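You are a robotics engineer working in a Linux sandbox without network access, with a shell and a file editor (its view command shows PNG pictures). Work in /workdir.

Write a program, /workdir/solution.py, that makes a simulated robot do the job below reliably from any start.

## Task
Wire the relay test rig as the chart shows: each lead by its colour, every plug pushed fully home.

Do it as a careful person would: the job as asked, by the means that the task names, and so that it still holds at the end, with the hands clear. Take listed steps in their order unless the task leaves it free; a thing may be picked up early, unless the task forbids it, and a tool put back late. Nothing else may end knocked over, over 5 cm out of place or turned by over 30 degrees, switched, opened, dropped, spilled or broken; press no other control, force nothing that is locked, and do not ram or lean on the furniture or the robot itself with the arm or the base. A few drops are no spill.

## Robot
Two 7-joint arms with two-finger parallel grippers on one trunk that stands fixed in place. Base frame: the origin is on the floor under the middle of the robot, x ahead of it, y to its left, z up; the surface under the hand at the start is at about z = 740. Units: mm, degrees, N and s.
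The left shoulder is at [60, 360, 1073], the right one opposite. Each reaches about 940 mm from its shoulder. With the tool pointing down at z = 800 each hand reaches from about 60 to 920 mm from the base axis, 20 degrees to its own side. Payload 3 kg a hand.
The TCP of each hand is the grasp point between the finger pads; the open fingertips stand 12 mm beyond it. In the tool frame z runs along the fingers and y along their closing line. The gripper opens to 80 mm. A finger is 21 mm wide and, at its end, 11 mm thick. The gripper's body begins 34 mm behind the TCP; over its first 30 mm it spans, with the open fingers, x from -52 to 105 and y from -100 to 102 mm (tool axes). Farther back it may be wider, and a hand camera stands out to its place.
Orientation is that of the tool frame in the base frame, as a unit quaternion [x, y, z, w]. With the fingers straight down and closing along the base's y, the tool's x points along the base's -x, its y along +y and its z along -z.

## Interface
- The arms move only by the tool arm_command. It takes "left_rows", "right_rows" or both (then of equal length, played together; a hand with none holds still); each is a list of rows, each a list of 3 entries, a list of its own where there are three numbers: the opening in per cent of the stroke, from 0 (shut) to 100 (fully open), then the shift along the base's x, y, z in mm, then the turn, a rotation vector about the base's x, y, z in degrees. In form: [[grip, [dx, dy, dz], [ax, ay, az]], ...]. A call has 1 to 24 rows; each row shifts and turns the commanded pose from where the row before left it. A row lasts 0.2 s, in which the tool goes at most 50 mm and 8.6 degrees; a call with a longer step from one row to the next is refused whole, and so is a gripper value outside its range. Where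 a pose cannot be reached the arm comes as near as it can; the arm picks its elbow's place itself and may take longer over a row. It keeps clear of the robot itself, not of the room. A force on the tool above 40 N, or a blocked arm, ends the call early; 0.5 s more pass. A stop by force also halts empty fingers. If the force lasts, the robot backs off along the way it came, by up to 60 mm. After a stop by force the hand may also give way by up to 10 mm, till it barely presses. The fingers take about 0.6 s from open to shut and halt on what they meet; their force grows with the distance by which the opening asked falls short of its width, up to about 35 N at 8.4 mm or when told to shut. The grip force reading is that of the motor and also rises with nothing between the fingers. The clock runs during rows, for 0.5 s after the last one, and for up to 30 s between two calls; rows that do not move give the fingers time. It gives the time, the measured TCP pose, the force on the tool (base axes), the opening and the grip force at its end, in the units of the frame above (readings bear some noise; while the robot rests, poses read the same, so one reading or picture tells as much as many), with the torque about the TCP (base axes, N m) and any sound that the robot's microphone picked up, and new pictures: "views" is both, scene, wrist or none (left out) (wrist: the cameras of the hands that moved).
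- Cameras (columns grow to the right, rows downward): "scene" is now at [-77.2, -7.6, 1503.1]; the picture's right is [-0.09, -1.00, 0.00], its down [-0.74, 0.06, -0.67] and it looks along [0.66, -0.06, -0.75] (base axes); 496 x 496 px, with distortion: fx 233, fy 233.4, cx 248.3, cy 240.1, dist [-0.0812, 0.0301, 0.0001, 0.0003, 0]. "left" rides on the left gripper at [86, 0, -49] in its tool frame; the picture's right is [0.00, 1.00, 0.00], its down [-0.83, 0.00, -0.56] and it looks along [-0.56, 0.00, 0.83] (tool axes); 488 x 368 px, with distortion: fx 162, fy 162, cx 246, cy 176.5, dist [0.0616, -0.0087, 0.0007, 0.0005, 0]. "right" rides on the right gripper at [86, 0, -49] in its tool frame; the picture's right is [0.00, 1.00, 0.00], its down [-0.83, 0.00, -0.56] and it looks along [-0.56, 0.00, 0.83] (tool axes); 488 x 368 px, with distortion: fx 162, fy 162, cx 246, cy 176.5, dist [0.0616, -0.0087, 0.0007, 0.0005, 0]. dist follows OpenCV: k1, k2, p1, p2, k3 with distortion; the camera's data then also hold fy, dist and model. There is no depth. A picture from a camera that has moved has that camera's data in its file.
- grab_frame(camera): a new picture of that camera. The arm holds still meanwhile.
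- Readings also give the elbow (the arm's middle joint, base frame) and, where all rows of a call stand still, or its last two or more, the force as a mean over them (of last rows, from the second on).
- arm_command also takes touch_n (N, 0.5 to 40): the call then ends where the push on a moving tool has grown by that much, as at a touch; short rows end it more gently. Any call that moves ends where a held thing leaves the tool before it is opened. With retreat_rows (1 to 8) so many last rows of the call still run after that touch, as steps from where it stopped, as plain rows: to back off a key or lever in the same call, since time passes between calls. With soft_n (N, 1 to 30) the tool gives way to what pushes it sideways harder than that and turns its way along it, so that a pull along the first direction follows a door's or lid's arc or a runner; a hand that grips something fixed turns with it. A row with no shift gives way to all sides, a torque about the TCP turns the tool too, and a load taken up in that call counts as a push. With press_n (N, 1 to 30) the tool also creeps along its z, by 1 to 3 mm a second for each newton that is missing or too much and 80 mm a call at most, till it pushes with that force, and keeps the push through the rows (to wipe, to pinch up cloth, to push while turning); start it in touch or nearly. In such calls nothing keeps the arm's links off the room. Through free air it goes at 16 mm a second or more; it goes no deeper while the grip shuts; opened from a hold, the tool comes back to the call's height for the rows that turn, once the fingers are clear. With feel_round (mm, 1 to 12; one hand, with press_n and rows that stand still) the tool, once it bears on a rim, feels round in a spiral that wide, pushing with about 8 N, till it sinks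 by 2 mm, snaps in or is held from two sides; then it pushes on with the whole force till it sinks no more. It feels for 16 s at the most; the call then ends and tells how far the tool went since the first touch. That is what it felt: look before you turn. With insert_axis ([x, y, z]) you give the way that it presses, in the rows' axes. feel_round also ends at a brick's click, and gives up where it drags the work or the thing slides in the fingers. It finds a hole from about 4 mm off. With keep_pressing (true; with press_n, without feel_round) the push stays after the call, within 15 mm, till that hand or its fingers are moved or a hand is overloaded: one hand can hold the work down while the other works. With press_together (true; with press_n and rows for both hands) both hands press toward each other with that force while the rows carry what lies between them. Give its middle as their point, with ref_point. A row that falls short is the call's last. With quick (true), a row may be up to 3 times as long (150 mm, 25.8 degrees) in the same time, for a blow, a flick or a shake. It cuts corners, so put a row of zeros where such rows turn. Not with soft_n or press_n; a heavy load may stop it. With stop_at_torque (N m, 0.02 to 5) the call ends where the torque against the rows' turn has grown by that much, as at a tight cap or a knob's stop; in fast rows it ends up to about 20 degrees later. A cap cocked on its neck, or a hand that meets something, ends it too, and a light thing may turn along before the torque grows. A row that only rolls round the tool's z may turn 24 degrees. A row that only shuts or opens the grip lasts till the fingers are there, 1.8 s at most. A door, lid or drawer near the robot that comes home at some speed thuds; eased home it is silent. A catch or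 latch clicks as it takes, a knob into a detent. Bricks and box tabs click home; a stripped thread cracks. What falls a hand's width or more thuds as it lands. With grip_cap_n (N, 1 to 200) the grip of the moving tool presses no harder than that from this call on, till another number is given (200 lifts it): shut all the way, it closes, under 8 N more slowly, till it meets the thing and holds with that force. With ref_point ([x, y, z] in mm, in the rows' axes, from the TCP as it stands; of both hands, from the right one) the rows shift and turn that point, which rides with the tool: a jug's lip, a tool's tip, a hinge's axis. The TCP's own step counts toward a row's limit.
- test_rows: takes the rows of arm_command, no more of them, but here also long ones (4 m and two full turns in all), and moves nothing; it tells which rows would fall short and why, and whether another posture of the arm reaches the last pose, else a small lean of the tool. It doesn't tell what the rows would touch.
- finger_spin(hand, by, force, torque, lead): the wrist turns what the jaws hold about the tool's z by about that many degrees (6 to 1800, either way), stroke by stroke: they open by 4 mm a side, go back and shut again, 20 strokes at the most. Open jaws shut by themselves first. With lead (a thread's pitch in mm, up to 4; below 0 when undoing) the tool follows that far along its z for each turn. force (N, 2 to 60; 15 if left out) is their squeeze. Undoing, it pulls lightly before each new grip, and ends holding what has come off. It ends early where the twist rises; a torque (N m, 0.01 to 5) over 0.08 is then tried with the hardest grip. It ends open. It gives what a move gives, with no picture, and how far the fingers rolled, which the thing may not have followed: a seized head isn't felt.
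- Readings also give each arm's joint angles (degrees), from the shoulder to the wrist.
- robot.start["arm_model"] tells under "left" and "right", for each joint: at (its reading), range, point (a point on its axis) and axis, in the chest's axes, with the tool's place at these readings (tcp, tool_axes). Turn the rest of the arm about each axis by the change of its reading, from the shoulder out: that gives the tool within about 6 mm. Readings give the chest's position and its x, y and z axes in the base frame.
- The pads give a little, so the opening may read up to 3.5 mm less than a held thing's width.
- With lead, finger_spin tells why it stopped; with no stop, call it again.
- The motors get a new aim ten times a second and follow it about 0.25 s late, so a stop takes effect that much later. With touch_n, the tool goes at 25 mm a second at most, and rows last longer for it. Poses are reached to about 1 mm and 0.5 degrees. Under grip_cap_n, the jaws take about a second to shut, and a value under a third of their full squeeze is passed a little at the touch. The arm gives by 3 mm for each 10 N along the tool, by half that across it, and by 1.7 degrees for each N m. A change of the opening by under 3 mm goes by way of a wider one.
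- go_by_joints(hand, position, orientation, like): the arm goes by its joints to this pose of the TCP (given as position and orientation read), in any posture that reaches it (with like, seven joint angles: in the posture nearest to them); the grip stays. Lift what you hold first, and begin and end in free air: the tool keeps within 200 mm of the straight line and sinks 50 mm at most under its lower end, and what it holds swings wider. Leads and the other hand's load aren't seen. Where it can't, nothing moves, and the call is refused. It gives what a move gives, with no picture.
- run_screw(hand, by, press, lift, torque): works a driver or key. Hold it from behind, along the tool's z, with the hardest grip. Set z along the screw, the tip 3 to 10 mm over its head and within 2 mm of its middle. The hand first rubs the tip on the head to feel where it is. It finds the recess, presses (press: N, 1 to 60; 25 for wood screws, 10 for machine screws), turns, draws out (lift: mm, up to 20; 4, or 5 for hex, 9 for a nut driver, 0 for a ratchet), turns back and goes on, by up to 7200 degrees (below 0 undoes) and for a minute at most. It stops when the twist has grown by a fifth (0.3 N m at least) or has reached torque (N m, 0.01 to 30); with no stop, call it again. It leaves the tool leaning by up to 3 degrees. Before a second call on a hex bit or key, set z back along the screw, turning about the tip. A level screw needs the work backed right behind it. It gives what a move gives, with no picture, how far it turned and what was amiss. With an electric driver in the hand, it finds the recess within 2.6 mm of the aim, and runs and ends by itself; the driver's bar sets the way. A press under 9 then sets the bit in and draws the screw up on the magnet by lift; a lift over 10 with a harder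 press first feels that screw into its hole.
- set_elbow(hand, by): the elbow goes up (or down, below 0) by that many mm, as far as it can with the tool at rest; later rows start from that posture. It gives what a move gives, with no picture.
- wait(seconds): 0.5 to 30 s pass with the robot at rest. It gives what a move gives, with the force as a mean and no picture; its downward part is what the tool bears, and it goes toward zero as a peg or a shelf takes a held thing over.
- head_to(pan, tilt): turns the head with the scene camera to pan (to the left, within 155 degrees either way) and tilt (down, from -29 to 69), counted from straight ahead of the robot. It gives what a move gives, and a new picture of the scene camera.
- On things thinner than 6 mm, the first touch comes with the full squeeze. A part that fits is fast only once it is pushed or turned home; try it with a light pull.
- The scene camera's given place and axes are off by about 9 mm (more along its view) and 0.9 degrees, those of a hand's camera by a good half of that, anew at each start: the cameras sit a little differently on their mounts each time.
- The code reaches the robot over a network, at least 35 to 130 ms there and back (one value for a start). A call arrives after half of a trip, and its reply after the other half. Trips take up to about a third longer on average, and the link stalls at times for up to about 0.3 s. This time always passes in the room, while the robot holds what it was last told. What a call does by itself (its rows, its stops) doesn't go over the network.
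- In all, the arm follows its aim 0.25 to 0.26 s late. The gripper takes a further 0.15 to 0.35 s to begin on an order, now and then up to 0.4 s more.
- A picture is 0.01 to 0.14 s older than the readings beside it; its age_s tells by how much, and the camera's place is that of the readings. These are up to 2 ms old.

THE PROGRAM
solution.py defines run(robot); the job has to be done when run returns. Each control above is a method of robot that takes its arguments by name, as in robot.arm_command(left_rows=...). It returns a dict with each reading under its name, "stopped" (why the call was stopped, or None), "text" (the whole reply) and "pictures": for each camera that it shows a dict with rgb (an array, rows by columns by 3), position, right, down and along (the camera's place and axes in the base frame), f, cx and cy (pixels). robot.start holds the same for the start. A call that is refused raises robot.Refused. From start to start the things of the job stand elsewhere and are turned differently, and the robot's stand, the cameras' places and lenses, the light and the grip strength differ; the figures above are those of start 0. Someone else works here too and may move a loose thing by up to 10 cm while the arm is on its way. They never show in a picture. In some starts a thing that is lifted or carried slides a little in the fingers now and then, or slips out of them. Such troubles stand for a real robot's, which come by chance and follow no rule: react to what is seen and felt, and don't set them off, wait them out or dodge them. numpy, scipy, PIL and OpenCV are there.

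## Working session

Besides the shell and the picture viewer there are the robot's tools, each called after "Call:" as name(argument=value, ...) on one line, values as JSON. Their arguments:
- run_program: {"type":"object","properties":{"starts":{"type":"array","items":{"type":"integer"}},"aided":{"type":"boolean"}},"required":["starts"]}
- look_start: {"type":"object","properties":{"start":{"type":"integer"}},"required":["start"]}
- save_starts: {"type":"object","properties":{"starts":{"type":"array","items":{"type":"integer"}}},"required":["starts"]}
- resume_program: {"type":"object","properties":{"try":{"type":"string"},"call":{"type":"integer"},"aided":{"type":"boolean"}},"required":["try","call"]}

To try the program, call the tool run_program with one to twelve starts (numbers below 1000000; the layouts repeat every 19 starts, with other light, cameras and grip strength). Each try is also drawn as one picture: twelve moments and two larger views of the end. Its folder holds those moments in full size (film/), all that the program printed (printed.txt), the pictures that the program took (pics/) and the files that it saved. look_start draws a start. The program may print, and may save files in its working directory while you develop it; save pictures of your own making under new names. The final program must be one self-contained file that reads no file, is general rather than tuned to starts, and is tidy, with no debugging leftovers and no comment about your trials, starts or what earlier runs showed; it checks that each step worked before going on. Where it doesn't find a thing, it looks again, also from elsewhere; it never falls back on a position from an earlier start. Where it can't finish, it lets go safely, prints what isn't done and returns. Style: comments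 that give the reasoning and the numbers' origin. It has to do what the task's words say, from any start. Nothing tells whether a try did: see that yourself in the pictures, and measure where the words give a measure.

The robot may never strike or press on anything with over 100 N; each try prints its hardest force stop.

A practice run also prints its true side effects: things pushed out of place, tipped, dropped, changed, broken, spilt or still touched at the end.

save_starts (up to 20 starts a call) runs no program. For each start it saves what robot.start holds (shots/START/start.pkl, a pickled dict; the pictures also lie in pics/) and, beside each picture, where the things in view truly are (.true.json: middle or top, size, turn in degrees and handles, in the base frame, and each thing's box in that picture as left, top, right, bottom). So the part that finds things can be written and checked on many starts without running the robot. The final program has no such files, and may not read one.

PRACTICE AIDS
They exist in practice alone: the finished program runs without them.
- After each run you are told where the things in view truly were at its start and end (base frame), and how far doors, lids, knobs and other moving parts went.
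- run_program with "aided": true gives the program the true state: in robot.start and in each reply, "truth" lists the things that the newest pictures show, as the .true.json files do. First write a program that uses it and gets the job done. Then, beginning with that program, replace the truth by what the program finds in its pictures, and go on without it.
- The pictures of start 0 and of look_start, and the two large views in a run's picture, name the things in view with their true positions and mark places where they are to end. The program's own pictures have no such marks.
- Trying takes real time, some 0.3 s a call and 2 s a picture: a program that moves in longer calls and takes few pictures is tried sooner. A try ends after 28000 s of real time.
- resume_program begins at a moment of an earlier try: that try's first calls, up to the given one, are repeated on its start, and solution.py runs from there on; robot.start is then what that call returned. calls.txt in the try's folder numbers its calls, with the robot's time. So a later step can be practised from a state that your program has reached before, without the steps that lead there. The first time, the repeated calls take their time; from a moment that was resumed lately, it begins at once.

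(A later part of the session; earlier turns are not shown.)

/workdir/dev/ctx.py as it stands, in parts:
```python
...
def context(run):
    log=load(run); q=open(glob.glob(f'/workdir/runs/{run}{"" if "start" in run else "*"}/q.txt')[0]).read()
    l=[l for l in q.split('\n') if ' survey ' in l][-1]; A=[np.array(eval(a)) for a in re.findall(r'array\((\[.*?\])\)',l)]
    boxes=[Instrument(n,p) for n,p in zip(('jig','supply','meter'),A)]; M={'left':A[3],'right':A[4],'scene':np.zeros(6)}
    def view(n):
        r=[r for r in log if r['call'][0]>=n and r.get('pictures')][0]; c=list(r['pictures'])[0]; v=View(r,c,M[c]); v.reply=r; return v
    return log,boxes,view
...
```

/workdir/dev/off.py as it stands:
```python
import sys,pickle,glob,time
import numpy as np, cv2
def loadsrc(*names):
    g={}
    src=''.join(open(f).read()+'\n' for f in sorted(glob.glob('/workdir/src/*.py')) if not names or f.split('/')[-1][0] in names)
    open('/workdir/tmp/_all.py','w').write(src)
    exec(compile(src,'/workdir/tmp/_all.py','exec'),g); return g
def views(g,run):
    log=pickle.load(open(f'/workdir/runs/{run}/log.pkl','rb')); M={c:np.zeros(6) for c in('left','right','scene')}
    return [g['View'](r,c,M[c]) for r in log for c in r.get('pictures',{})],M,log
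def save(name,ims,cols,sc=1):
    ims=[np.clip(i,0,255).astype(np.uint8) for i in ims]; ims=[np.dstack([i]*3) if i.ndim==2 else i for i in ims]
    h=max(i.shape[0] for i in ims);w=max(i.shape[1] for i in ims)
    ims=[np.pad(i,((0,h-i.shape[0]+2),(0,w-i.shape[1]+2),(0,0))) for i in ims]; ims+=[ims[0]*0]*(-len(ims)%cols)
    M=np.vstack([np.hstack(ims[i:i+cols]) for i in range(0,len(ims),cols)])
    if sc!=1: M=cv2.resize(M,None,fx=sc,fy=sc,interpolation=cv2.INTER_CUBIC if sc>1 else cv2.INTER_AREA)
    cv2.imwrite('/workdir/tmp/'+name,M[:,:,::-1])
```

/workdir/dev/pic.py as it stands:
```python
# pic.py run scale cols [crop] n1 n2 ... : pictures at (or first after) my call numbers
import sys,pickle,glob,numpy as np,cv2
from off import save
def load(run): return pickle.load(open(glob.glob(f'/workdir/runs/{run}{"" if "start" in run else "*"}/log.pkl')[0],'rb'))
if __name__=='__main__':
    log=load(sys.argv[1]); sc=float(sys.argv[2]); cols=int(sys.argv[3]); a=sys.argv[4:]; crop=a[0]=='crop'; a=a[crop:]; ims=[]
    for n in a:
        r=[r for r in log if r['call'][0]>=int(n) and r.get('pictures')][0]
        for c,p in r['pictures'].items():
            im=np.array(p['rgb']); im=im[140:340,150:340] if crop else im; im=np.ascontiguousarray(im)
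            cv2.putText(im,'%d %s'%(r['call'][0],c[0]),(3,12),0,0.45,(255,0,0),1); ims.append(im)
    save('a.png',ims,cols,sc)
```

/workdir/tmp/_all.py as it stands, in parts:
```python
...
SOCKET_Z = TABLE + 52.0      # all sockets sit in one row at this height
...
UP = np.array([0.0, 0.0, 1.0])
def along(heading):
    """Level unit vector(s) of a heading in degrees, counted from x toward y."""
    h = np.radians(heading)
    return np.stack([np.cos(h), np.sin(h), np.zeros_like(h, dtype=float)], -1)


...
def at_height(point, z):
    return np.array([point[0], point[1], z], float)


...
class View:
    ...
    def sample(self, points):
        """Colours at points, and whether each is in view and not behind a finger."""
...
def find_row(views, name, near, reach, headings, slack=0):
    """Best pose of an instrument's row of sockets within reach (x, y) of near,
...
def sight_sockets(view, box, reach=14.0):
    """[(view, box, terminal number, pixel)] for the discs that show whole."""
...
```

```bash
cd /workdir; f(){ sed -n "/^\[$2\]/,/^\[$3\]/p" runs/025_start$1/q.txt | cut -c1-${4:-200} | grep -v 'hidden' | sed 's/array//g; s/  */ /g'; }; f 2 264 265; f 14 440 441; f 14 417 440 | tail -12; f 0 625 626;  f 8 1024 1168 | grep -v 'ranked\|sighted'; cd dev; python3 pic.py 025_start16 2 2 565 608
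```

```text
[264] ranked [('bla', -211, 'l', 0, 44, 's', 0.0, 10.0), ('bla', -211, 'l', 0, 50, 's', 0.1, 10.1), ('bla', -211, 'l', 0, 0, 's', 0.1, 10.1), ('bla', -211, 'l', 0, 44, 'f', 2.2, 12.2), ('bla', -211,
[264] way stow black [-10. -10. -10. -10. -10. -10. -10. -10.] None
[264] way stow black [-10. -10. -10. -10. -10. -10. -10. -10.] None
[264] way stow black [-1.3 -1.3 -1.3 -1.3 -1.3 -1.3 -1.3 -1.3] None
[264] way fetch black [6.8] (([ 514.1, -226. , 756.7]), -60.000000000000014, 44.0)
[264] 459 GRIP fetch black [ 542.4 -210.5 746. ] -69 left 0 44 jig 2
[267] sighted [(([ 543.5, -210.7, 746. ]), -70, 1.19)] 2.2
[270] sighted [(([ 543.1, -210.6, 746. ]), -70, 1.2)] 2.2
[270] way fetch black [-10. 4.8] (([ 514.1, -226. , 756.7]), -60.000000000000014, 44.0)
[273] down [-0.4 -0.2 0.6] [ 0.2 0.2 -0.8]
[274] shut 13.2 30.3 [0.1 0.5 0.6] [-0.3 -0.2 0.7]
[277] carried True [ -1.6 73.1 60. 94.8 -116.3 24.6 -121.8] 13.2
[295] ranked [('bla', -238, 'l', 0, 44, 's', 0.0, 10.0), ('bla', -238, 'l', 0, 50, 's', 0.1, 10.1), ('bla', -238, 'l', 0, 0, 's', 0.1, 10.1), ('bla', -238, 'l', 0, 44, 'f', 3.2, 13.2), ('bla', -238,
[295] way stow black [-10. -10. -10. -10. -10. -10. -10. -10.] None
[295] way stow black [-10. -10. -10. -10. -10. -10. -10. -10.] None
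[295] way stow black [-0. -0. -0. -0. -0. -0. -0. -0.] None
[295] way fetch black [10.] (([ 489.7, -252.9, 756.7]), -45.0, 44.0)
[295] 511 GRIP fetch black [ 520.1 -238.1 746. ] -59 left 0 44 jig 2
[298] sighted [(([ 520.4, -238.1, 746. ]), -59, 1.23)] 3.2
[301] sighted [(([ 520.3, -237.8, 746. ]), -59, 1.23)] 3.2
[301] way fetch black [5.6] (([ 506. , -199.8, 756.7]), -75.0, 44.0)
[304] down [-0.2 0.1 0. ] [0.6 0.8 0.3]
[305] shut 13.0 29.6 [-0.8 -0.5 0.1] [-0.2 0.1 0. ]
[308] carried True [ 0.5 64.9 48.4 98.2 -93.9 5.7 -146.9] 13.0
[325] ranked [('bla', -214, 'l', 0, 44, 's', 0.0, 10.0), ('bla', -214, 'l', 0, 50, 's', 0.1, 10.1), ('bla', -214, 'l', 0, 0, 's', 0.1, 10.1), ('bla', -214, 'l', 0, 44, 'f', 4.2, 14.2), ('bla', -214,
[325] way stow black [-10. -10. -10. -10. -10. -10. -10. -10.] None
[325] way stow black [-10. -10. -10. -10. -10. -10. -10. -10.] None
[325] way stow black [-0.7 -0.7 -0.7 -0.7 -0.7 -0.7 -0.7 -0.7] None
[325] way fetch black [8.1] (([ 470.1, -201. , 756.7]), -60.0, 44.0)
[325] 566 GRIP fetch black [ 509.8 -213.8 746. ] -71 left 0 44 jig 2
[328] sighted [(([ 510.3, -213.9, 746. ]), -71, 1.23)] 4.2
[331] sighted [(([ 510.1, -213.9, 746. ]), -71, 1.22)] 4.2
[331] way fetch black [5.6] (([ 481.1, -226. , 756.7]), -60.0, 44.0)
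[335] down [ 0.1 -0.4 -0.6] [0. 0.3 0.4]
[336] shut 13.0 29.7 [ 0. 0.4 -0.3] [ 0.1 -0.4 -0.6]
[339] carried True [ 12.3 56.2 41. 96. -117.1 11.5 -100.2] 13.0
[356] ranked [('bla', -238, 'l', 0, 44, 's', 0.0, 10.0), ('bla', -238, 'l', 0, 50, 's', 0.1, 10.1), ('bla', -238, 'l', 0, 0, 's', 0.1, 10.1), ('bla', -238, 'l', 0, 44, 'f', 5.2, 15.2), ('bla', -238,
[356] way stow black [-10. -10. -10. -10. -10. -10. -10. -10.] None
[356] way stow black [-2.9 -2.9 -2.9 -2.9 -2.9 -2.9 -2.9 -2.9] None
[356] way stow black [-4.8 -4.8 -4.8 -4.8 -4.8 -4.8 -4.8 -4.8] None
[356] way fetch black [10.] (([ 459.1, -263.5, 756.7]), -60.000000000000014, 44.0)
[356] 619 GRIP fetch black [ 487.6 -237.8 746. ] -59 left 0 44 jig 2
[359] sighted [(([ 487.6, -237.7, 746. ]), -59, 1.24)] 5.2
[362] sighted [(([ 487.2, -237.7, 746. ]), -59, 1.23)] 5.2
[362] way fetch black [9.3] (([ 525.1, -226. , 756.7]), -60.000000000000014, 44.0)
[365] down [ 0.6 -0.3 -0.1] [ 0. -0.4 -0.3]
[366] shut 13.3 29.8 [0.5 0.1 0. ] [ 0.6 -0.3 0. ]
[369] carried True [ 4.8 65.6 49.9 91.7 -110.8 15.9 -117.7] 13.3
[387] ranked [('bla', -238, 'l', 0, 44, 's', 0.0, 10.0), ('bla', -238, 'l', 0, 50, 's', 0.1, 10.1), ('bla', -238, 'l', 0, 0, 's', 0.1, 10.1), ('bla', -238, 'l', 0, 44, 'f', 6.2, 16.2), ('bla', -238,
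[387] way stow black [-10. -10. -10. -10. -10. -10. -10. -10.] None
[387] way stow black [-10. -10. -10. -10. -10. -10. -10. -10.] None
[387] way stow black [-6.4 -6.4 -6.4 -6.4 -6.4 -6.4 -6.4 -6.4] None
[387] way fetch black [10.] (([ 500.7, -252.9, 756.7]), -45.0, 44.0)
[387] 670 GRIP fetch black [ 531.1 -238.2 746. ] -57 left 0 44 jig 2
[390] sighted [(([ 531.5, -238.3, 746. ]), -56, 1.24)] 6.2
[393] sighted [(([ 531.2, -238.1, 746. ]), -57, 1.23)] 6.2
[393] way fetch black [7.5] (([ 544.7, -252.9, 756.7]), -45.0, 44.0)
[397] down [-0.7 0.1 0.2] [-0.1 0.4 -0.8]
[398] shut 12.9 29.9 [-0.3 0.3 0.6] [-0.6 0.2 0.2]
[401] carried True [ 10.6 66.4 50.3 86.1 -112.5 28. -104.2] 12.9
[418] ranked [('bla', -265, 'l', 0, 44, 's', 0.0, 10.0), ('bla', -265, 'l', 0, 50, 's', 0.1, 10.1), ('bla', -265, 'l', 0, 0, 's', 1.8, 11.8), ('bla', -265, 'l', 0, 44, 'f', 7.2, 17.2), ('bla', -265,
[418] way stow black [-10. -10. -10. -10. -10. -10. -10. -10.] None
[418] way stow black [-10. -10. -10. -10. -10. -10. -10. -10.] None
[418] way stow black [-10. -10. -10. -10. -10. -10. -10. -10.] None
[418] way fetch black [10.] (([ 511.7, -277.9, 756.7]), -45.0, 44.0)
[418] 726 GRIP fetch black [ 554.5 -265.1 746. ] -49 left 0 44 jig 2
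[421] sighted [(([ 554.7, -265.5, 746. ]), -48, 1.22)] 7.2
[424] sighted [(([ 554.7, -265.3, 746. ]), -49, 1.23)] 7.2
[424] way fetch black [9.] (([ 511.7, -277.9, 756.7]), -45.0, 44.0)
[427] down [ 0.2 -0.3 0.7] [ 0. -0.4 0.5]
[428] shut 13.0 30.2 [ 0.2 -0.5 0.7] [ 0.2 -0.3 0.6]
[431] carried True [ 15.4 64.9 48.5 86. -112.2 29. -99.7] 13.0
[450] ranked [('bla', -290, 'l', 0, 44, 's', 0.0, 10.0), ('bla', -290, 'l', 0, 50, 's', 0.1, 10.1), ('bla', -290, 'l', 0, 0, 's', 1.6, 11.6), ('bla', -290, 'l', 0, 44, 'f', 8.2, 18.2), ('bla', -290,
[450] way stow black [-10. -10. -10. -10. -10. -10. -10. -10.] None
[450] way stow black [-8.6 -8.6 -8.6 -8.6 -8.6 -8.6 -8.6 -8.6] None
[450] way stow black [-0.8 -0.8 -0.8 -0.8 -0.8 -0.8 -0.8 -0.8] None
[450] way fetch black [9.7] (([ 531.7, -267.9, 756.7]), -30.0, 44.0)
[450] 780 GRIP fetch black [ 519.1 -289.6 746. ] -45 left 0 44 jig 2
[453] sighted [(([ 519.9, -291.2, 746. ]), -47, 1.21)] 8.2
[456] sighted [(([ 519.2, -290.9, 746. ]), -48, 1.2)] 8.2
[456] way fetch black [7.6] (([ 481.1, -276. , 756.7]), -60.0, 44.0)
[459] down [ 0.3 -0.2 -0.4] [ 0.3 0. -0.2]
[460] shut 13.1 30.1 [ 0.9 0.3 -0.3] [ 0.3 -0.3 -0.2]
[463] carried True [ 12.5 65.2 49. 89.2 -110.9 19.2 -112.5] 13.1
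[482] ranked [('bla', -288, 'l', 0, 44, 's', 0.0, 10.0), ('bla', -288, 'l', 0, 50, 's', 0.1, 10.1), ('bla', -288, 'l', 0, 0, 's', 0.1, 10.1), ('bla', -288, 'l', 0, 44, 'f', 9.2, 19.2), ('bla', -288,
[482] way stow black [-5.2 -5.2 -5.2 -5.2 -5.2 -5.2 -5.2 -5.2] None
[482] way stow black [-10. -10. -10. -10. -10. -10. -10. -10.] None
[482] way stow black [-10. -10. -10. -10. -10. -10. -10. -10.] None
[482] way fetch black [10.] (([ 467.7, -252.9, 756.7]), -45.0, 44.0)
[482] 828 GRIP fetch black [ 486.5 -288.4 746. ] -60 left 0 44 jig 2
[485] sighted [(([ 486.2, -289.1, 746. ]), -60, 1.23)] 9.2
[488] sighted [(([ 486.2, -288.6, 746. ]), -62, 1.22)] 9.2
[488] way fetch black [10.] (([ 492.1, -238.5, 756.7]), -60.0, 44.0)
[492] down [-0. 0.5 -0.1] [-0.6 0.7 0.2]
[493] shut 13.1 30.2 [ 0.3 -0.5 0.3] [-0. 0.4 0. ]
[496] carried True [ 20.3 54.5 31.8 91. -110.6 5.8 -100.8] 13.1
[513] ranked [('bla', -251, 'l', 0, 44, 's', 0.0, 10.0), ('bla', -251, 'l', 0, 50, 's', 0.1, 10.1), ('bla', -251, 'l', 0, 0, 's', 0.1, 10.1), ('bla', 127, 'l', 0, 50, 's', 0.2, 10.2), ('bla', 127, '
[513] way stow black [-2.8 -2.8 -2.8 -2.8 -2.8 -2.8 -2.8 -2.8] None
[513] way stow black [-10. -10. -10. -10. -10. -10. -10. -10.] None
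[513] way stow black [-0.6 -0.6 -0.6 -0.6 -0.6 -0.6 -0.6 -0.6] None
[513] way stow black [4.4] (([915.1, 506.1, 756.7]), 20, 44.0)
[513] 878 GRIP stow black [572.2 127. 746. ] 47 left 0 50 jig 2
[516] sighted [(([573. , 126.9, 746. ]), 47, 1.21)] 0.29
[519] sighted [(([573. , 126.3, 746. ]), 48, 1.22)] 0.42
[519] way stow black [4.4] (([915.1, 506.1, 756.7]), 20, 44.0)
[522] down [0.5 0.5 0. ] [ 0.8 0.2 -0.6]
[523] shut 13.0 30.1 [-0.5 -0.1 -0.5] [0.6 0.6 0.1]
[537] carried True [ -24.7 78.2 24.5 51.6 -75.6 18.1 -121.9] 13.0
[549] ranked [('yel', -413, 'r', 0, 44, 'p', 0.1, 19.5), ('yel', -413, 'r', 0, 50, 'p', 0.2, 19.6), ('yel', -413, 'r', 0, 44, 'f', 1.3, 20.7), ('yel', -413, 'r', 0, 50, 'f', 1.4, 20.9), ('yel', -413
[549] way plug yellow [10.] (([539.7, -25.6, 835. ]), -0.8719173304486318, 44.0)
[549] SEARCH ['red']
[586] ranked [('yel', -414, 'r', 0, 44, 'p', 0.0, 19.4), ('yel', -414, 'r', 0, 50, 'p', 0.1, 19.5), ('blu', -477, 'r', 0, 44, 'p', 0.0, 20.0), ('blu', -477, 'r', 0, 50, 'p', 0.1, 20.1), ('yel', -414
[586] way plug yellow [10.] (([539.7, -25.6, 835. ]), -0.8719173304486318, 44.0)
[586] SEARCH ['red']
[618] ranked [('yel', -414, 'r', 0, 44, 'p', 0.0, 19.4), ('yel', -414, 'r', 0, 50, 'p', 0.1, 19.5), ('blu', -478, 'r', 0, 44, 'p', 0.2, 20.2), ('blu', -478, 'r', 0, 50, 'p', 0.4, 20.4), ('yel', -414
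[618] way plug yellow [10.] (([539.7, -25.6, 835. ]), -0.8719173304486318, 44.0)
[618] SEARCH ['red']
[656] ranked [('yel', -413, 'r', 0, 44, 'p', 0.0, 19.4), ('yel', -413, 'r', 0, 50, 'p', 0.1, 19.5), ('blu', -477, 'r', 0, 44, 'p', 0.0, 20.0), ('blu', -477, 'r', 0, 50, 'p', 0.1, 20.1), ('yel', -413
[656] way plug yellow [10.] (([539.7, -25.6, 835. ]), -0.8719173304486318, 44.0)
[656] SEARCH ['red']
[694] ranked [('yel', -414, 'r', 0, 44, 'p', 0.0, 19.4), ('yel', -414, 'r', 0, 50, 'p', 0.1, 19.5), ('blu', -477, 'r', 0, 44, 'p', 0.0, 20.0), ('blu', -477, 'r', 0, 50, 'p', 0.2, 20.2), ('yel', -414
[694] way plug yellow [10.] (([539.7, -25.6, 835. ]), -0.8719173304486318, 44.0)
[694] SEARCH ['red']
[726] ranked [('yel', -414, 'r', 0, 44, 'p', 0.0, 19.4), ('yel', -414, 'r', 0, 50, 'p', 0.2, 19.6), ('blu', -477, 'r', 0, 44, 'p', 0.1, 20.1), ('blu', -477, 'r', 0, 50, 'p', 0.3, 20.3), ('yel', -414
[726] way plug yellow [10.] (([539.7, -25.6, 835. ]), -0.8719173304486318, 44.0)
[726] SEARCH ['red']
[764] ranked [('yel', -413, 'r', 0, 44, 'p', 0.0, 19.4), ('yel', -413, 'r', 0, 50, 'p', 0.1, 19.5), ('blu', -477, 'r', 0, 44, 'p', 0.0, 20.0), ('blu', -477, 'r', 0, 50, 'p', 0.1, 20.1), ('yel', -413
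[764] way plug yellow [10.] (([539.7, -25.6, 835. ]), -0.8719173304486318, 44.0)
[764] 1294 GRIP plug yellow [ 497.7 -413.5 746. ] 168 right 0 44 jig 4
[769] sighted [(([ 498.1, -414. , 746. ]), 168, 1.23)] 0.01
[772] sighted [(([ 498.3, -413.7, 746. ]), 168, 1.23)] 0.0
[772] way plug yellow [10.] (([539.7, -25.6, 835. ]), -0.8719173304486318, 44.0)
[775] down [ 0.3 -0.3 -0.4] [-0.6 0.1 1.8]
[776] shut 12.8 30.4 [-0.5 -0.1 0.4] [ 0.3 -0.2 -0.4]
[785] carried True [ -34.1 75.5 75.8 131.2 -132.7 79.8 -71.8] 12.9
[786] held 29.5 12.9 ('true', [560.0, -21.0, 825.0], ([ 29.3, -0.6, -10.5]), 90)
[786] resight jig 6 [-0.2 -0.2 -0. ] [0.2 0.1 0.1 0.1 0.1 0.2]
[786] stance Stance(lean=44.0, roll=0.0, room=13.306414504575576)
[790] before [-0.2 -0.1 -0.5] [0.3 0.2 0.4] ('true', [613.0, -27.0, 791.0], ([ 29.2, -0.1, -10.3]), 90) [644.5 -27.4 792. ]
[791] touch 2.2 [ 0. 1. -0.2]
[792] felt 17.5 [-0. -0.5 -1.1] snap
[793] pushed 18.3 [-9.1 -1.2 0.9] [ 0.1 1.5 -0.3] snap
[800] seat yellow jig 4 0.5
[800] IN True ('true', [636.0, -27.0, 792.0], ([ 60.3, 0. , -97.9]), 91)
[806] ranked [('yel', -335, 'r', 0, 44, 'p', 0.0, 0.0), ('yel', -335, 'r', 0, 50, 'p', 0.1, 0.1), ('yel', -335, 'r', 0, 44, 'f', 1.2, 1.2), ('yel', -335, 'r', 180, 44, 'f', 1.2, 1.2), ('yel', -335, 
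[806] way plug yellow [10.] (([ 578.2, -261.3, 835. ]), 3.9730783224998447, 44.0)
[806] 1377 GRIP plug yellow [ 513.5 -334.7 746. ] -65 right 0 44 meter 2
[809] sighted [(([ 513.5, -335. , 746. ]), -64, 1.17)] 0.01
[812] sighted [(([ 513.2, -335. , 746. ]), -65, 1.18)] 0.11
[812] way plug yellow [10.] (([ 578.2, -261.3, 835. ]), 3.9730783224998447, 44.0)
[817] down [0.5 0.3 0. ] [ 0.2 0.1 -0.2]
[818] shut 13.1 29.9 [0.1 0. 0.2] [0.5 0.5 0.1]
[821] carried True [ -69.6 60.2 69.4 139.6 -141.7 44.8 -82. ] 13.1
[822] held 29.0 13.1 ('true', [604.0, -260.0, 824.0], ([ 29.3, 0.2, -10.6]), 91)
[822] resight meter 3 [-0.4 -0. 0. ] [0. 0. 0.]
[822] stance Stance(lean=44.0, roll=0.0, room=8.970553282043571)
[826] before [ 0.5 -0.1 -0.5] [-0.1 0.2 -1.1] ('true', [652.0, -256.0, 791.0], ([ 28.9, 0.3, -10.7]), 91) [ 682.6 -254. 792. ]
[827] touch 4.8 [ 0.1 -0.8 -0.5]
[828] felt 17.3 [ 0. -0.1 0.3] snap
[829] pushed 18.4 [-9.1 -1.2 -1.3] [ 0. 0.9 -0.2] snap
[836] seat yellow meter 2 -0.5
[836] IN True ('true', [674.0, -254.0, 792.0], ([ 61.5, 1. , -97.6]), 90)
[836] ranked [('blu', -478, 'r', 0, 44, 'p', 0.0, 20.0), ('blu', -478, 'r', 0, 50, 'p', 0.2, 20.2), ('blu', -538, 'r', 0, 44, 'p', 0.9, 20.9), ('blu', -538, 'r', 0, 50, 'p', 1.1, 21.1), ('blu', -478
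[836] way plug blue [9.3] (([538.9, -65.7, 835. ]), -0.8891176454716856, 44.0)
[836] 1423 GRIP plug blue [ 482.8 -477.6 746. ] -179 right 0 44 jig 5
[841] sighted [(([ 481.9, -477.7, 746. ]), -179, 1.23)] 0.09
[844] sighted [(([ 482.2, -477.9, 746. ]), -179, 1.23)] 0.21
[844] way plug blue [9.] (([538.9, -65.7, 835. ]), -0.8891176454716856, 44.0)
[847] down [-0.1 -0.3 -0.1] [ 0.3 -0.5 0.1]
[848] shut 12.8 30.1 [ 0.3 -0.9 -1.4] [-0.1 -0.3 -0.1]
[857] carried True [ -40.2 69. 74. 135.2 -132.3 73.2 -69.9] 12.9
[858] held 29.0 12.9 ('true', [564.0, -66.0, 824.0], ([ 29. , -0.7, -10.1]), 90)
[858] resight jig 4 [ 0. -0.6 0.2] [0.2 0. 0.2 0. ]
[858] stance Stance(lean=44.0, roll=0.0, room=4.165617352929872)
[862] before [ 0.1 0.3 -0.6] [0.1 0.4 0.6] ('true', [613.0, -67.0, 791.0], ([ 28.7, 0.3, -10.5]), 90) [644.2 -67.9 792. ]
[863] touch 4.2 [0. 0.8 0.3]
[864] felt 17.9 [0. 0.2 0.6] snap
[865] pushed 18.8 [-10.6 -3.9 0.9] [ 0.1 0.5 -1.5] snap
[872] seat yellow jig 4 0.5
[872] seat blue jig 5 -0.5
[872] IN True ('true', [636.0, -67.0, 792.0], ([ 61.6, 1.4, -97.9]), 90)
[878] ranked [('blu', -408, 'r', 0, 44, 'p', 0.1, 0.1), ('blu', -408, 'r', 0, 50, 'p', 0.2, 0.2), ('blu', -408, 'r', 180, 44, 'f', 1.2, 1.2), ('blu', -408, 'r', 0, 44, 'f', 1.3, 1.3), ('blu', -408, 
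[878] way plug blue [10.] (([ 574.7, -216.4, 835. ]), 3.9833748576297694, 44.0)
[878] 1494 GRIP plug blue [ 529.2 -407.7 746. ] -55 right 0 44 meter 1
[881] sighted [(([ 529.1, -408.5, 746. ]), -55, 1.22)] 0.06
[884] sighted [(([ 528.8, -408.2, 746. ]), -55, 1.22)] 0.16
[884] way plug blue [10.] (([ 574.7, -216.4, 835. ]), 3.9833748576297694, 44.0)
[887] down [ 0.4 -0.6 -0.1] [ 0.1 0.2 -0.8]
[888] shut 12.9 30.2 [0.1 0.3 0.3] [ 0.4 -0.7 -0.1]
[891] carried True [ -63.9 61.3 70.4 139.7 -140.1 49.8 -79.9] 12.9
[892] held 28.5 12.9 ('true', [598.0, -217.0, 825.0], ([ 28.2, -0.1, -10. ]), 90)
[892] resight meter 2 [-0.2 -0.3 -0. ] [0. 0.]
[892] stance Stance(lean=44.0, roll=0.0, room=7.391507957207267)
[896] before [-0.5 0.6 0.1] [0.1 0. 0.3] ('true', [648.0, -211.0, 792.0], ([ 28.6, -0. , -10.2]), 90) [ 679.3 -209.5 792. ]
[897] touch 4.4 [-0. 0.5 -0.2]
[898] felt 16.2 [ 0.2 -2.2 1.5] 
[899] pushed 17.2 [-7.7 -2.7 -1.8] [-0.4 1. -1.1] 
[900] pushed 19.4 [-12.3 -4.1 -1.6] [-0.6 1.6 -1.3] snap
[907] seat yellow meter 2 -1.0
[907] seat blue meter 1 -0.5
[907] IN True ('true', [671.0, -211.0, 792.0], ([ 61.1, -0.8, -98.5]), 89)
[907] ranked [('bla', 510, 'l', 0, 44, 'p', 0.7, 27.9), ('bla', 510, 'l', 0, 50, 'p', 0.9, 28.1), ('bla', 510, 'l', 0, 44, 'f', 1.9, 29.1), ('bla', 510, 'l', 0, 50, 'f', 2.1, 29.3), ('gre', 549, 'l'
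< truncated lines 203-1109 >
... 755.7]), 75.00000000000001, 0.0)
[1414] down [-0.3 0.2 0.3] [0.2 0.7 0.2]
[1415] shut 12.8 34.6 [-0.4 0.1 -0.1] [-0.3 0.1 0.2]
[1420] ? row 1 (row 1: the arm would meet the robot's body; short by 25.0 mm and 0.0 degrees; another posture of the arm reaches th
[1420] carried False [-116. 81.3 79.4 160.6 -97.2 78.2 -46.5] 12.8
[1420] way fetch green [4.5] (([404.2, 386.6, 755.7]), 90.00000000000001, 0.0)
[1423] ? row 1 (row 1: the arm would meet the robot's body; short by 25.0 mm and 0.0 degrees; another posture of the arm reaches th
[1424] ! set_elbow ['left hand out of reach, approached as far as the arm can: row 1']
[1428] SETBACK
[1433] ! set_elbow ['left hand out of reach, approached as far as the arm can: row 1']
[1436] ! set_elbow ['left hand out of reach, approached as far as the arm can: row 1']
[1436] leg 1 0.08 [381.2 413.4 836.5] [-119.6 15.1 98. 166.5 -44.9 21.4 -69.7]
[1439] ! set_elbow ['left hand out of reach, approached as far as the arm can: row 1']
[1443] ! set_elbow ['left hand out of reach, approached as far as the arm can: row 1']
[1462] ranked [('gre', 422, 'l', 0, 44, 'p', 4.8, 4.8), ('gre', 422, 'l', 0, 50, 'p', 5.0, 5.0), ('gre', 422, 'l', 180, 44, 'f', 5.4, 5.4), ('gre', 422, 'l', -110, 44, 'f', 5.7, 5.7), ('gre', 422, '
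[1462] way plug green [7.] (([474.1, 320.9, 835. ]), 31.098885266730072, 44.0)
[1462] 2138 GRIP plug green [381.3 421.5 746. ] 86 left 0 44 supply 0
[1469] ! set_elbow ['left hand out of reach, approached as far as the arm can: row 1']
[1472] sighted [(([381.8, 420.8, 746. ]), 86, 1.21)] 4.8
[1473] ! set_elbow ['left hand out of reach, approached as far as the arm can: row 1']
[1476] sighted [(([382. , 420.7, 746. ]), 86, 1.22)] 4.8
[1476] way plug green [-10. -10.] None
[1476] SETBACK
[1476] leg 4 -1.00 [381. 408.8 791.7] [-108. -25.9 119.1 160.1 -58. 25.1 -24.8]
[1476] jump [581.2 519.6 970. ] 30 [-108. -25.9 119.1 160.1 -58. 25.1 -24.8]
[1497] ranked [('gre', 422, 'l', 180, 44, 'f', 5.7, 5.7), ('gre', 422, 'l', -110, 44, 'f', 6.0, 6.0), ('gre', 422, 'l', 0, 44, 'p', 6.3, 6.3), ('gre', 422, 'l', 110, 44, 'f', 6.4, 6.4), ('gre', 422,
[1497] way fetch green [-0.7 -0.7 -0.7 -0.7 -0.7 -0.7 -0.7 -0.7 -0.7] None
[1497] way fetch green [10.] (([382.2, 375.1, 756.7]), 200.0, 44.0)
[1497] 2179 GRIP fetch green [381.6 421.6 746. ] 86 left -110 44 supply 0
[1502] sighted [(([381.7, 421.9, 746. ]), 86, 1.21)] 6.31
[1505] sighted [(([382. , 422.3, 746. ]), 86, 1.22)] 7.07
[1505] way fetch green [10.] (([415.2, 387.6, 756.7]), 200.0, 44.0)
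[1507] down [ 0.7 0.7 -0.5] [ 0.5 0.2 -0.3]
[1508] shut 33.9 34.9 [-0.9 0.2 0.1] [ 0.7 0.7 -0.4]
[1511] carried True [-86.2 75.2 77.5 128.4 -48.5 95.9 55.4] 33.9
[1525] ranked [('gre', 388, 'l', 0, 44, 'p', 0.0, 0.0), ('gre', 388, 'l', 0, 50, 'p', 0.1, 0.1), ('gre', 388, 'l', 0, 44, 'f', 5.2, 5.2), ('gre', 388, 'l', 180, 44, 'f', 5.2, 5.2), ('gre', 388, 'l',
[1525] way plug green [7.7] (([474.1, 320.9, 835. ]), 31.098885266730072, 44.0)
[1525] 2223 GRIP plug green [414.4 388.3 746. ] 75 left 0 44 supply 0
[1530] sighted [(([414.3, 388.3, 746. ]), 75, 1.15)] 0.0
[1533] sighted [(([414.6, 388.1, 746. ]), 75, 1.17)] 0.0
[1533] way plug green [7.3] (([474.1, 320.9, 835. ]), 31.098885266730072, 44.0)
[1536] down [ 1.1 -0.3 0.9] [ 0. -1. 0.8]
[1537] shut 13.1 34.9 [ 0. -0.3 -1. ] [ 1.1 -0.3 0.9]
[1540] carried True [ -64.5 22.1 71.2 156.2 -121.2 48.6 -36.5] 13.1
[1541] held 29.0 13.1 ('true', [492.0, 330.0, 824.0], ([ 28.9, -0.7, -11. ]), 90)
[1541] resight supply 3 [ 0. -0.3 -0. ] [0.2 0.1 0.2]
[1541] stance Stance(lean=44.0, roll=0.0, room=8.97055328204361)
[1549] before [-0.2 -0.2 0.2] [ 0.4 -0.1 -1. ] ('true', [548.0, 318.0, 792.0], ([ 29.1, -0.4, -11.3]), 90) [579.1 317.8 792. ]
[1550] touch -0.1 [-0. -0.6 -1. ]
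[1551] felt 13.7 [ 0. 0.4 -0.1] 
[1552] pushed 16.5 [-8. 1.1 -1. ] [0.2 1. 0.3] snap
[1559] seat green supply 0 0.5
[1559] IN True ('true', [570.0, 318.0, 792.0], ([ 61.7, 0.3, -97.1]), 90)
[1559] ranked [('red', 492, 'l', 0, 50, 'p', 0.4, 20.4), ('red', 492, 'l', 0, 44, 'f', 1.5, 21.5), ('red', 492, 'l', 0, 0, 'f', 1.6, 21.6), ('red', 492, 'l', 180, 0, 'f', 1.6, 21.6), ('red', 492, 'l
[1559] way plug red [5.7] (([501. , 104.7, 835. ]), -3.826871455683907, 50.0)
[1559] 2266 GRIP plug red [484.6 492.2 746. ] -165 left 0 50 jig 1
[1564] sighted [(([482.9, 491.7, 746. ]), -165, 1.15)] 0.15
[1567] sighted [(([482.7, 491.9, 746. ]), -166, 1.16)] 0.15
[1567] way plug red [5.8] (([501. , 104.7, 835. ]), -3.826871455683907, 50.0)
[1570] down [-1. 0.5 -0.1] [ 0.6 0.7 -0.3]
[1571] shut 12.8 35.7 [0.4 0. 0.1] [-1. 0.5 -0.1]
[1581] carried True [ -35. 39.2 64. 143.7 -136.1 55. -48.3] 12.8
[1582] held 29.0 12.8 ('true', [525.0, 102.0, 825.0], ([27.8, 0.5, -9.5]), 90)
[1582] resight jig 3 [ 0.3 0.1 -0.1] [0.1 0. 0.1]
[1582] stance Stance(lean=50.0, roll=10, room=4.573984782381557)
[1588] before [0.3 0.2 0.1] [-0.1 0.4 0.7] ('true', [575.0, 100.0, 792.0], ([ 28.5, 1.6, -10. ]), 90) [606.1 97.8 792. ]
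[1589] touch 5.3 [-0. -0.2 0.2]
[1590] felt 18.2 [0.1 0.8 0.9] snap
[1591] pushed 19.8 [-11.4 3.1 1.9] [0.6 0.2 0.7] snap
[1598] seat green jig 0 -0.5
[1598] seat red jig 1 -0.5
[1598] IN True ('true', [598.0, 99.0, 792.0], ([ 61.4, -1. , -99.4]), 89)
[1607] ranked [('red', 367, 'l', 0, 44, 'p', 0.0, 0.0), ('red', 367, 'l', 0, 50, 'p', 0.1, 0.1), ('red', 367, 'l', 0, 44, 'f', 1.2, 1.2), ('red', 367, 'l', 0, 50, 'f', 1.3, 1.3), ('red', 367, 'l', 1
[1607] way plug red [8.] (([471.6, 230.7, 835. ]), 4.219324651449828, 44.0)
[1607] 2348 GRIP plug red [451.4 366.9 746. ] 54 left 0 44 supply 2
[1615] sighted [(([452. , 367.4, 746. ]), 54, 1.2)] 0.0
[1619] sighted [(([452.1, 366.4, 746. ]), 56, 1.18)] 0.0
[1619] way plug red [8.2] (([471.6, 230.7, 835. ]), 4.219324651449828, 44.0)
[1624] down [-0.1 -0.4 0.1] [ 0.4 -0.8 0.3]
[1625] shut 13.0 35.1 [0.7 0.2 0. ] [-0. -0.5 0.1]
[1628] carried True [ -57.7 27.6 69.5 154.2 -137.4 42.9 -44. ] 13.0
[1629] held 30.5 13.0 ('true', [498.0, 234.0, 824.0], ([30.7, 0.2, -9.7]), 89)
[1629] resight supply 2 [-0.2 -0. 0. ] [0. 0.]
[1629] stance Stance(lean=44.0, roll=0.0, room=10.012540837732157)
[1635] before [ 0.1 -0.1 0.6] [ 0.5 0.7 -0.7] ('true', [546.0, 228.0, 793.0], ([30.9, -0.5, -9.9]), 89) [576.4 227.7 792. ]
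[1636] touch 3.7 [ 0. 1.2 -0.2]
[1637] felt 17.8 [-0. -0.9 0.2] snap
[1638] pushed 18.8 [-9.3 2. 0.8] [0.2 0.7 0.1] snap
[1646] seat red supply 2 -1.0
[1646] IN True ('true', [568.0, 228.0, 792.0], ([ 60.8, -1.1, -95.9]), 90)
[1646] ranked [('bla', 452, 'l', 0, 44, 'p', 0.0, 18.8), ('bla', 452, 'l', 0, 50, 'p', 0.1, 18.9), ('bla', 526, 'l', 0, 44, 'p', 0.8, 19.6), ('bla', 526, 'l', 0, 50, 'p', 1.0, 19.8), ('bla', 452, 'l
[1646] way plug black [8.] (([498.6, 65.1, 835. ]), -3.914988320693908, 44.0)
[1646] 2402 GRIP plug black [445.5 452.3 746. ] -172 left 0 44 jig 2
[1651] sighted [(([446.7, 454.5, 746. ]), -171, 1.2)] 0.0
[1654] sighted [(([446.9, 454.8, 746. ]), -171, 1.22)] 0.0
[1654] way plug black [8.] (([498.6, 65.1, 835. ]), -3.914988320693908, 44.0)
[1657] down [-0.2 0.4 -0.8] [0. 0.3 0.5]
[1658] shut 12.7 35.4 [ 0.3 0.3 -0.7] [-0.7 0.3 -0.8]
[1668] carried True [ -43.9 70.1 75.3 142.3 -135.4 74. -71.1] 12.7
[1669] held 29.0 12.7 ('true', [522.0, 65.0, 826.0], ([28.7, 0.2, -9.1]), 91)
[1669] resight jig 2 [-0.1 0.2 -0.3] [0. 0.]
[1669] stance Stance(lean=44.0, roll=0.0, room=4.165617352929862)
[1675] before [0.2 0.3 0.7] [-0.8 0.4 0.2] ('true', [573.0, 61.0, 793.0], ([29.2, 0.4, -9.1]), 91) [603.4 58.1 792. ]
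[1676] touch 4.8 [ 0. 0.2 -0.5]
[1677] felt 17.1 [-0. -0.2 0.9] snap
[1678] pushed 18.3 [-10. 4.1 0.2] [0. 0.4 0.9] snap
[1685] seat red jig 1 0.0
[1685] seat black jig 2 -0.5
[1685] IN True ('true', [595.0, 59.0, 792.0], ([ 61.5, -1.1, -97.9]), 90)
[1693] ranked [('bla', 362, 'l', 180, 44, 'f', 1.6, 1.6), ('bla', 362, 'l', 110, 44, 'f', 1.6, 1.6), ('bla', 362, 'l', 110, 50, 'f', 1.7, 1.7), ('bla', 362, 'r', 70, 44, 'f', 2.3, 2.3), ('bla', 362,
[1693] way fetch black [-10. -10. -10. -0.7 -10. -10. -10. -10. -10. ] None
[1693] way fetch black [-0.3 -0.4 -0.4 -0.4 -0.4 -0.4 -0.4 -0.4 -0.4] None
[1693] way fetch black [-0.5 -0.4 -0.6 -0.4 -0.4 -0.4 -0.4 -0.4 -0.4] None
[1693] way fetch black [7.3] (([414.6, 337.7, 756.7]), 5.0, 44.0)
[1693] 1001 GRIP fetch black [454.3 361.8 746. ] 72 right 70 44 supply 1
[1701] sighted [(([454.4, 363. , 746. ]), 73, 1.22)] 2.27
[1704] sighted [(([454.7, 364.3, 746. ]), 73, 1.2)] 2.32
[1704] way fetch black [8.5] (([414.6, 337.7, 756.7]), 5.0, 44.0)
[1709] down [ 0.2 -0.6 1.4] [ 0. 0.7 -0.3]
[1710] shut 33.9 34.8 [ 0.2 0.2 -0.2] [ 0.2 -0.6 1.2]
[1713] carried True [ 34.8 69.8 54.5 76. -105.5 72.6 -70.2] 33.9
[1723] ranked [('bla', 336, 'l', 0, 44, 'p', 0.2, 0.2), ('bla', 336, 'l', 0, 50, 'p', 0.9, 0.9), ('bla', 336, 'l', 0, 44, 'f', 2.4, 2.4), ('bla', 336, 'r', 0, 44, 'f', 2.9, 2.9), ('bla', 336, 'l', 1
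[1723] way plug black [7.8] (([472.7, 275.6, 835. ]), 20.641263116484026, 44.0)
[1723] 2494 GRIP plug black [420.9 336.5 746. ] 71 left 0 44 supply 1
[1728] sighted [(([421.2, 335.6, 746. ]), 71, 1.22)] 0.04
[1731] sighted [(([421.4, 334.5, 746. ]), 71, 1.21)] 0.13
[1731] way plug black [8.1] (([472.7, 275.6, 835. ]), 20.641263116484026, 44.0)
[1735] down [ 0.8 -0.4 -0.1] [-0.3 -1. 0.3]
[1736] shut 12.7 34.6 [-0.6 0.2 -0.4] [ 0.7 -0.3 -0.1]
[1740] carried True [ -63.6 24.5 73.7 156. -126. 47.5 -39.8] 12.7
[1741] held 30.5 12.7 ('true', [496.0, 286.0, 831.0], ([30.6, 0.2, -8.8]), 93)
[1741] resight supply 1 [0. 0.2 0. ] [0.]
[1741] stance Stance(lean=44.0, roll=0.0, room=6.964646586851695)
[1746] before [ 0.7 -0.2 -0.6] [ 0.3 0.8 -0.4] ('true', [547.0, 273.0, 792.0], ([30.1, -0.6, -9.5]), 93) [577.7 272.9 792. ]
[1747] touch 1.6 [ 0. 0.1 -1.1]
[1748] felt 18.2 [-0. -0.3 0.7] snap
[1749] pushed 18.7 [-6.8 2.1 0.3] [-0.2 0.2 0.5] snap
[1757] seat green supply 0 0.5
[1757] seat red supply 2 -1.0
[1757] seat black supply 1 -0.5
[1757] IN True ('true', [570.0, 273.0, 792.0], ([ 62. , -1.1, -98.3]), 90)
[1763] seat yellow meter 2 0.0
[1763] seat blue meter 1 0.0
[1766] seat yellow meter 2 0.0
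[1766] seat blue meter 1 -0.5
[1769] seat yellow jig 4 0.0
[1769] seat blue jig 5 -0.5
[1772] seat yellow jig 4 -0.5
[1772] seat blue jig 5 -1.0
[1778] seat red jig 1 0.0
[1778] seat black jig 2 -0.5
[1781] seat green jig 0 0.0
[1781] seat red jig 1 0.0
[1781] seat black jig 2 -0.5
[1784] seat green jig 0 0.0
[1784] seat red jig 1 -0.5
[1787] seat red supply 2 -0.5
[1787] seat black supply 1 -1.0
[1790] seat green supply 0 0.0
[1790] seat red supply 2 -1.0
[1790] seat black supply 1 -1.0
[1793] seat green supply 0 0.5
[1793] seat black supply 1 -0.5
[1024] seat red supply 2 -0.5
[1024] IN True ('true', [525.0, 76.0, 792.0], ([ 61.2, 0.2, -97.3]), 90)
[1024] way plug blue [0.5 0.5] (([ 437.5, -204.4, 835. ]), -19.456068232469452, 44.0)
[1024] 494 GRIP plug blue [ 909.9 -639.2 746. ] -15 right 0 44 jig 5
[1038] way plug blue [1. 1.] (([ 437.5, -204.4, 835. ]), -19.456068232469452, 44.0)
[1043] down [-0.2 -1.1 -0.7] [ 0.1 -0.4 -0.1]
[1044] shut 12.5 44.9 [-0.7 0.2 0.4] [-0.2 -1.1 -0.6]
[1063] carried True [ -86. -19.2 115.2 151.9 -115.5 18.6 -13. ] 12.5
[1064] held 29.5 12.5 ('true', [458.0, -214.0, 823.0], ([30.1, 0.3, -9.4]), 91)
[1064] resight jig 4 [ 0.3 0.2 -0.2] [0.1 0. 0. 0. ]
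[1064] stance Stance(lean=44.0, roll=0.0, room=13.306414504575539)
[1064] leg 2 -1.00 [ 437.5 -204.4 835. ] [ -86. -19.2 115.2 151.9 -115.5 18.7 -13. ]
[1064] leg 4 -1.00 [ 437.5 -204.4 835. ] [ -86. -19.2 115.2 151.9 -115.5 18.7 -13. ]
[1065] held 29.5 12.5 ('true', [458.0, -214.0, 823.0], ([30.1, 0.3, -9.5]), 91)
[1065] resight jig 4 [-0. 0. 0.] [0. 0. 0. 0.1]
[1065] stance Stance(lean=44.0, roll=0.0, room=13.306414504575597)
[1065] leg 2 -1.00 [ 437.5 -204.4 835. ] [ -86. -19.2 115.2 151.9 -115.5 18.7 -13. ]
[1065] leg 4 -1.00 [ 437.5 -204.4 835. ] [ -86. -19.2 115.2 151.9 -115.5 18.7 -13. ]
[1066] held 29.5 12.5 ('true', [458.0, -214.0, 823.0], ([30.1, 0.3, -9.5]), 91)
[1066] resight jig 4 [ 0. 0. -0.] [0. 0. 0.1 0.1]
[1066] stance Stance(lean=44.0, roll=0.0, room=13.30641450457555)
[1066] leg 2 -1.00 [ 437.5 -204.4 835. ] [ -86. -19.2 115.2 151.9 -115.5 18.7 -13. ]
[1066] leg 4 -1.00 [ 437.5 -204.4 835. ] [ -86. -19.2 115.2 151.9 -115.5 18.7 -13. ]
[1066] way fetch blue [-10. -10. -10. -10. -10. -10. -10. -10. -10.] None
[1066] leg 3 -1.00 [ 437.5 -204.4 835. ] [ -86. -19.2 115.2 151.9 -115.5 18.7 -13. ]
[1067] SETBACK
[1068] leg 2 -0.69 [ 437.5 -204.4 835. ] [ -91.3 -15.8 120.1 152.6 -114.7 21.9 -15.8]
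[1068] jump [ 536.9 -594.3 970. ] -30 [ -91.3 -15.8 120.1 152.6 -114.7 21.9 -15.8]
[1085] way plug blue [4.5] (([ 437.5, -203.9, 835. ]), -19.275247743171562, 44.0)
[1085] 1499 GRIP plug blue [ 398.3 -545.2 746. ] -86 right 0 44 jig 5
[1096] way plug blue [4.5] (([ 437.5, -203.9, 835. ]), -19.275247743171562, 44.0)
[1099] down [-0.4 0.4 -0.2] [-0.7 -0.1 -0.2]
[1100] shut 12.7 45.0 [ 0.3 0. -0.1] [-0.5 0.4 -0.2]
[1116] carried True [ -84.8 -19. 114.4 152.2 -114.8 19. -13.6] 12.7
[1117] held 30.0 12.7 ('true', [458.0, -212.0, 824.0], ([ 30.5, 0.4, -10.1]), 90)
[1117] resight jig 4 [-0.2 -0.2 0. ] [0. 0.1 0. 0. ]
[1117] stance Stance(lean=44.0, roll=0.0, room=13.80442062233491)
[1117] leg 2 -1.00 [ 437.5 -203.9 835. ] [ -84.8 -19. 114.3 152.2 -114.8 19. -13.6]
[1117] leg 4 -1.00 [ 437.5 -203.9 835. ] [ -84.8 -19. 114.3 152.2 -114.8 19. -13.6]
[1118] held 30.0 12.7 ('true', [458.0, -213.0, 824.0], ([ 30.8, -0.5, -10.1]), 90)
[1118] resight jig 4 [-0. 0. 0.] [0. 0.1 0. 0. ]
[1118] stance Stance(lean=44.0, roll=0.0, room=13.804420622334916)
[1118] leg 2 -1.00 [ 437.5 -203.9 835. ] [ -84.8 -19. 114.3 152.2 -114.8 19. -13.6]
[1118] leg 4 -1.00 [ 437.5 -203.9 835. ] [ -84.8 -19. 114.3 152.2 -114.8 19. -13.6]
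[1119] held 30.0 12.7 ('true', [458.0, -212.0, 824.0], ([ 30.5, 0.5, -10.1]), 90)
[1119] resight jig 4 [-0. -0. 0.] [0. 0.1 0. 0. ]
[1119] stance Stance(lean=44.0, roll=0.0, room=13.80442062233489)
[1119] leg 2 -1.00 [ 437.5 -203.9 835. ] [ -84.8 -19. 114.3 152.2 -114.8 19. -13.6]
[1119] leg 4 -1.00 [ 437.5 -203.9 835. ] [ -84.8 -19. 114.3 152.2 -114.8 19. -13.6]
[1119] way fetch blue [-10. -10. -10. -10. -10. -10. -10. -10. -10.] None
[1119] leg 3 -1.00 [ 437.5 -203.9 835. ] [ -84.8 -19. 114.3 152.2 -114.8 19. -13.6]
[1120] heard thud
[1120] SETBACK
[1121] leg 2 -0.69 [ 437.5 -203.9 835. ] [ -90. -15.5 119.2 152.8 -114.1 22.2 -16.3]
[1121] jump [ 536.9 -594.3 970. ] -30 [ -90. -15.5 119.2 152.8 -114.1 22.2 -16.3]
[1138] way plug blue [4.5] (([ 437.4, -204.1, 835. ]), -19.442716951940234, 44.0)
[1138] 1580 GRIP plug blue [ 409.2 -522.8 746. ] -79 right 0 44 jig 5
[1148] ! set_elbow ['right hand out of reach, approached as far as the arm can: row 1']
[1151] way plug blue [-10. -10.] None
[1151] SETBACK
[1151] leg 4 -1.00 [ 407.1 -511. 791.7] [-133.8 -27.5 122.6 152.8 -97. 19. -11. ]
[1151] jump [ 536.9 -594.3 970. ] -30 [-133.8 -27.5 122.6 152.8 -97. 19. -11. ]
```

View /workdir/tmp/a.png

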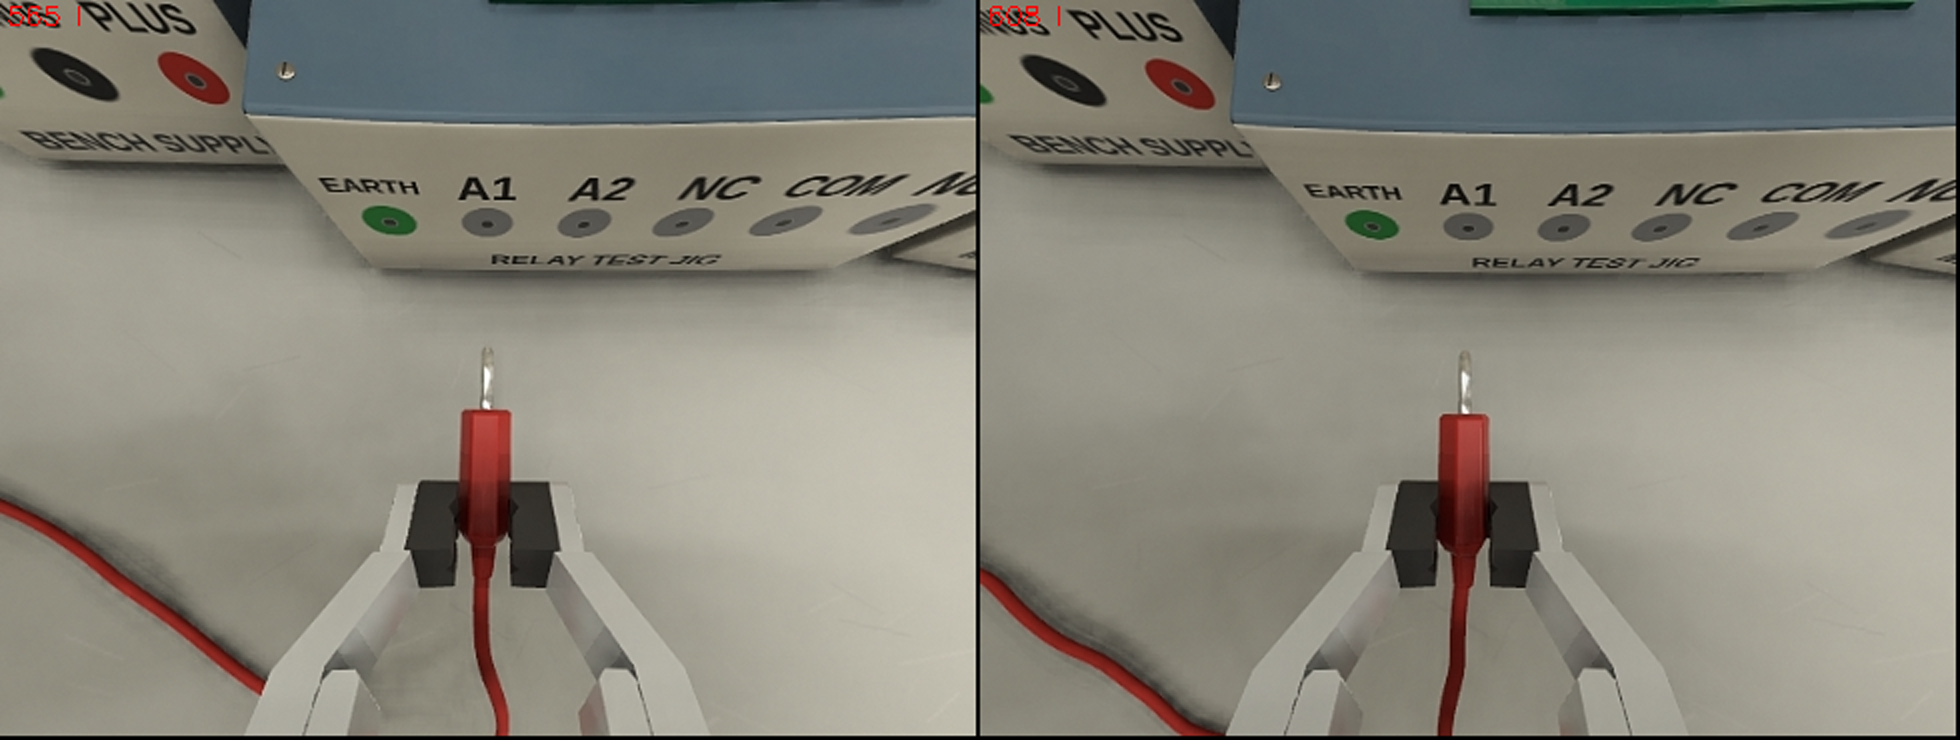

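```bash
cd /workdir; cat > dev/q <<'EOF'
#!/bin/bash
# q RUN from to [exclude-regex] [width]
awk -v a=$2 -v b=$3 '{n=substr($1,2)+0} n>=a && n<=b' /workdir/runs/$1/q.txt | grep -Ev "${4:-hidden|ranked|sighted}" | sed -E 's/array//g; s/ +/ /g; s/(\.[0-9])[0-9]+/\1/g' | cut -c1-${5:-170} | head -60
EOF
chmod +x dev/q; cd dev; cat > t17.py <<'EOF'
from ctx import *
log,boxes,view=context('025_start16')
for n in (565,608):
    v=view(n); box=boxes[0]
    pose,ev=find_row([v],box.name,box.pose[:2],14.,box.heading+np.array([-3.,0,3])); print(box.pose,pose,ev,[s[2] for s in sight_sockets(v,box)])
    a,u=np.meshgrid(np.arange(125,-125,-.25),np.arange(25,-25,-.25)); rgb,_=v.sample(at_height(box.pose,SOCKET_Z)+a[...,None]*along(box.heading+90)+u[...,None]*UP)
    cv2.imwrite('../tmp/a.png',rgb[...,::-1])
EOF
python3 t17.py
```

```text
[514.3 -25.8   6.1] [512.48 -25.65   6.1 ] [1.   1.   1.   1.   1.   0.82] [0, 1, 2, 3, 4, 5]
[514.3 -25.8   6.1] [514.48 -25.65   6.1 ] [ 1.   -0.26  0.62  1.    1.    1.  ] [0, 2, 3, 4, 5][ WARN:0@1.356] global loadsave.cpp:1063 imwrite_ Unsupported depth image for selected encoder is fallbacked to CV_8U.
```

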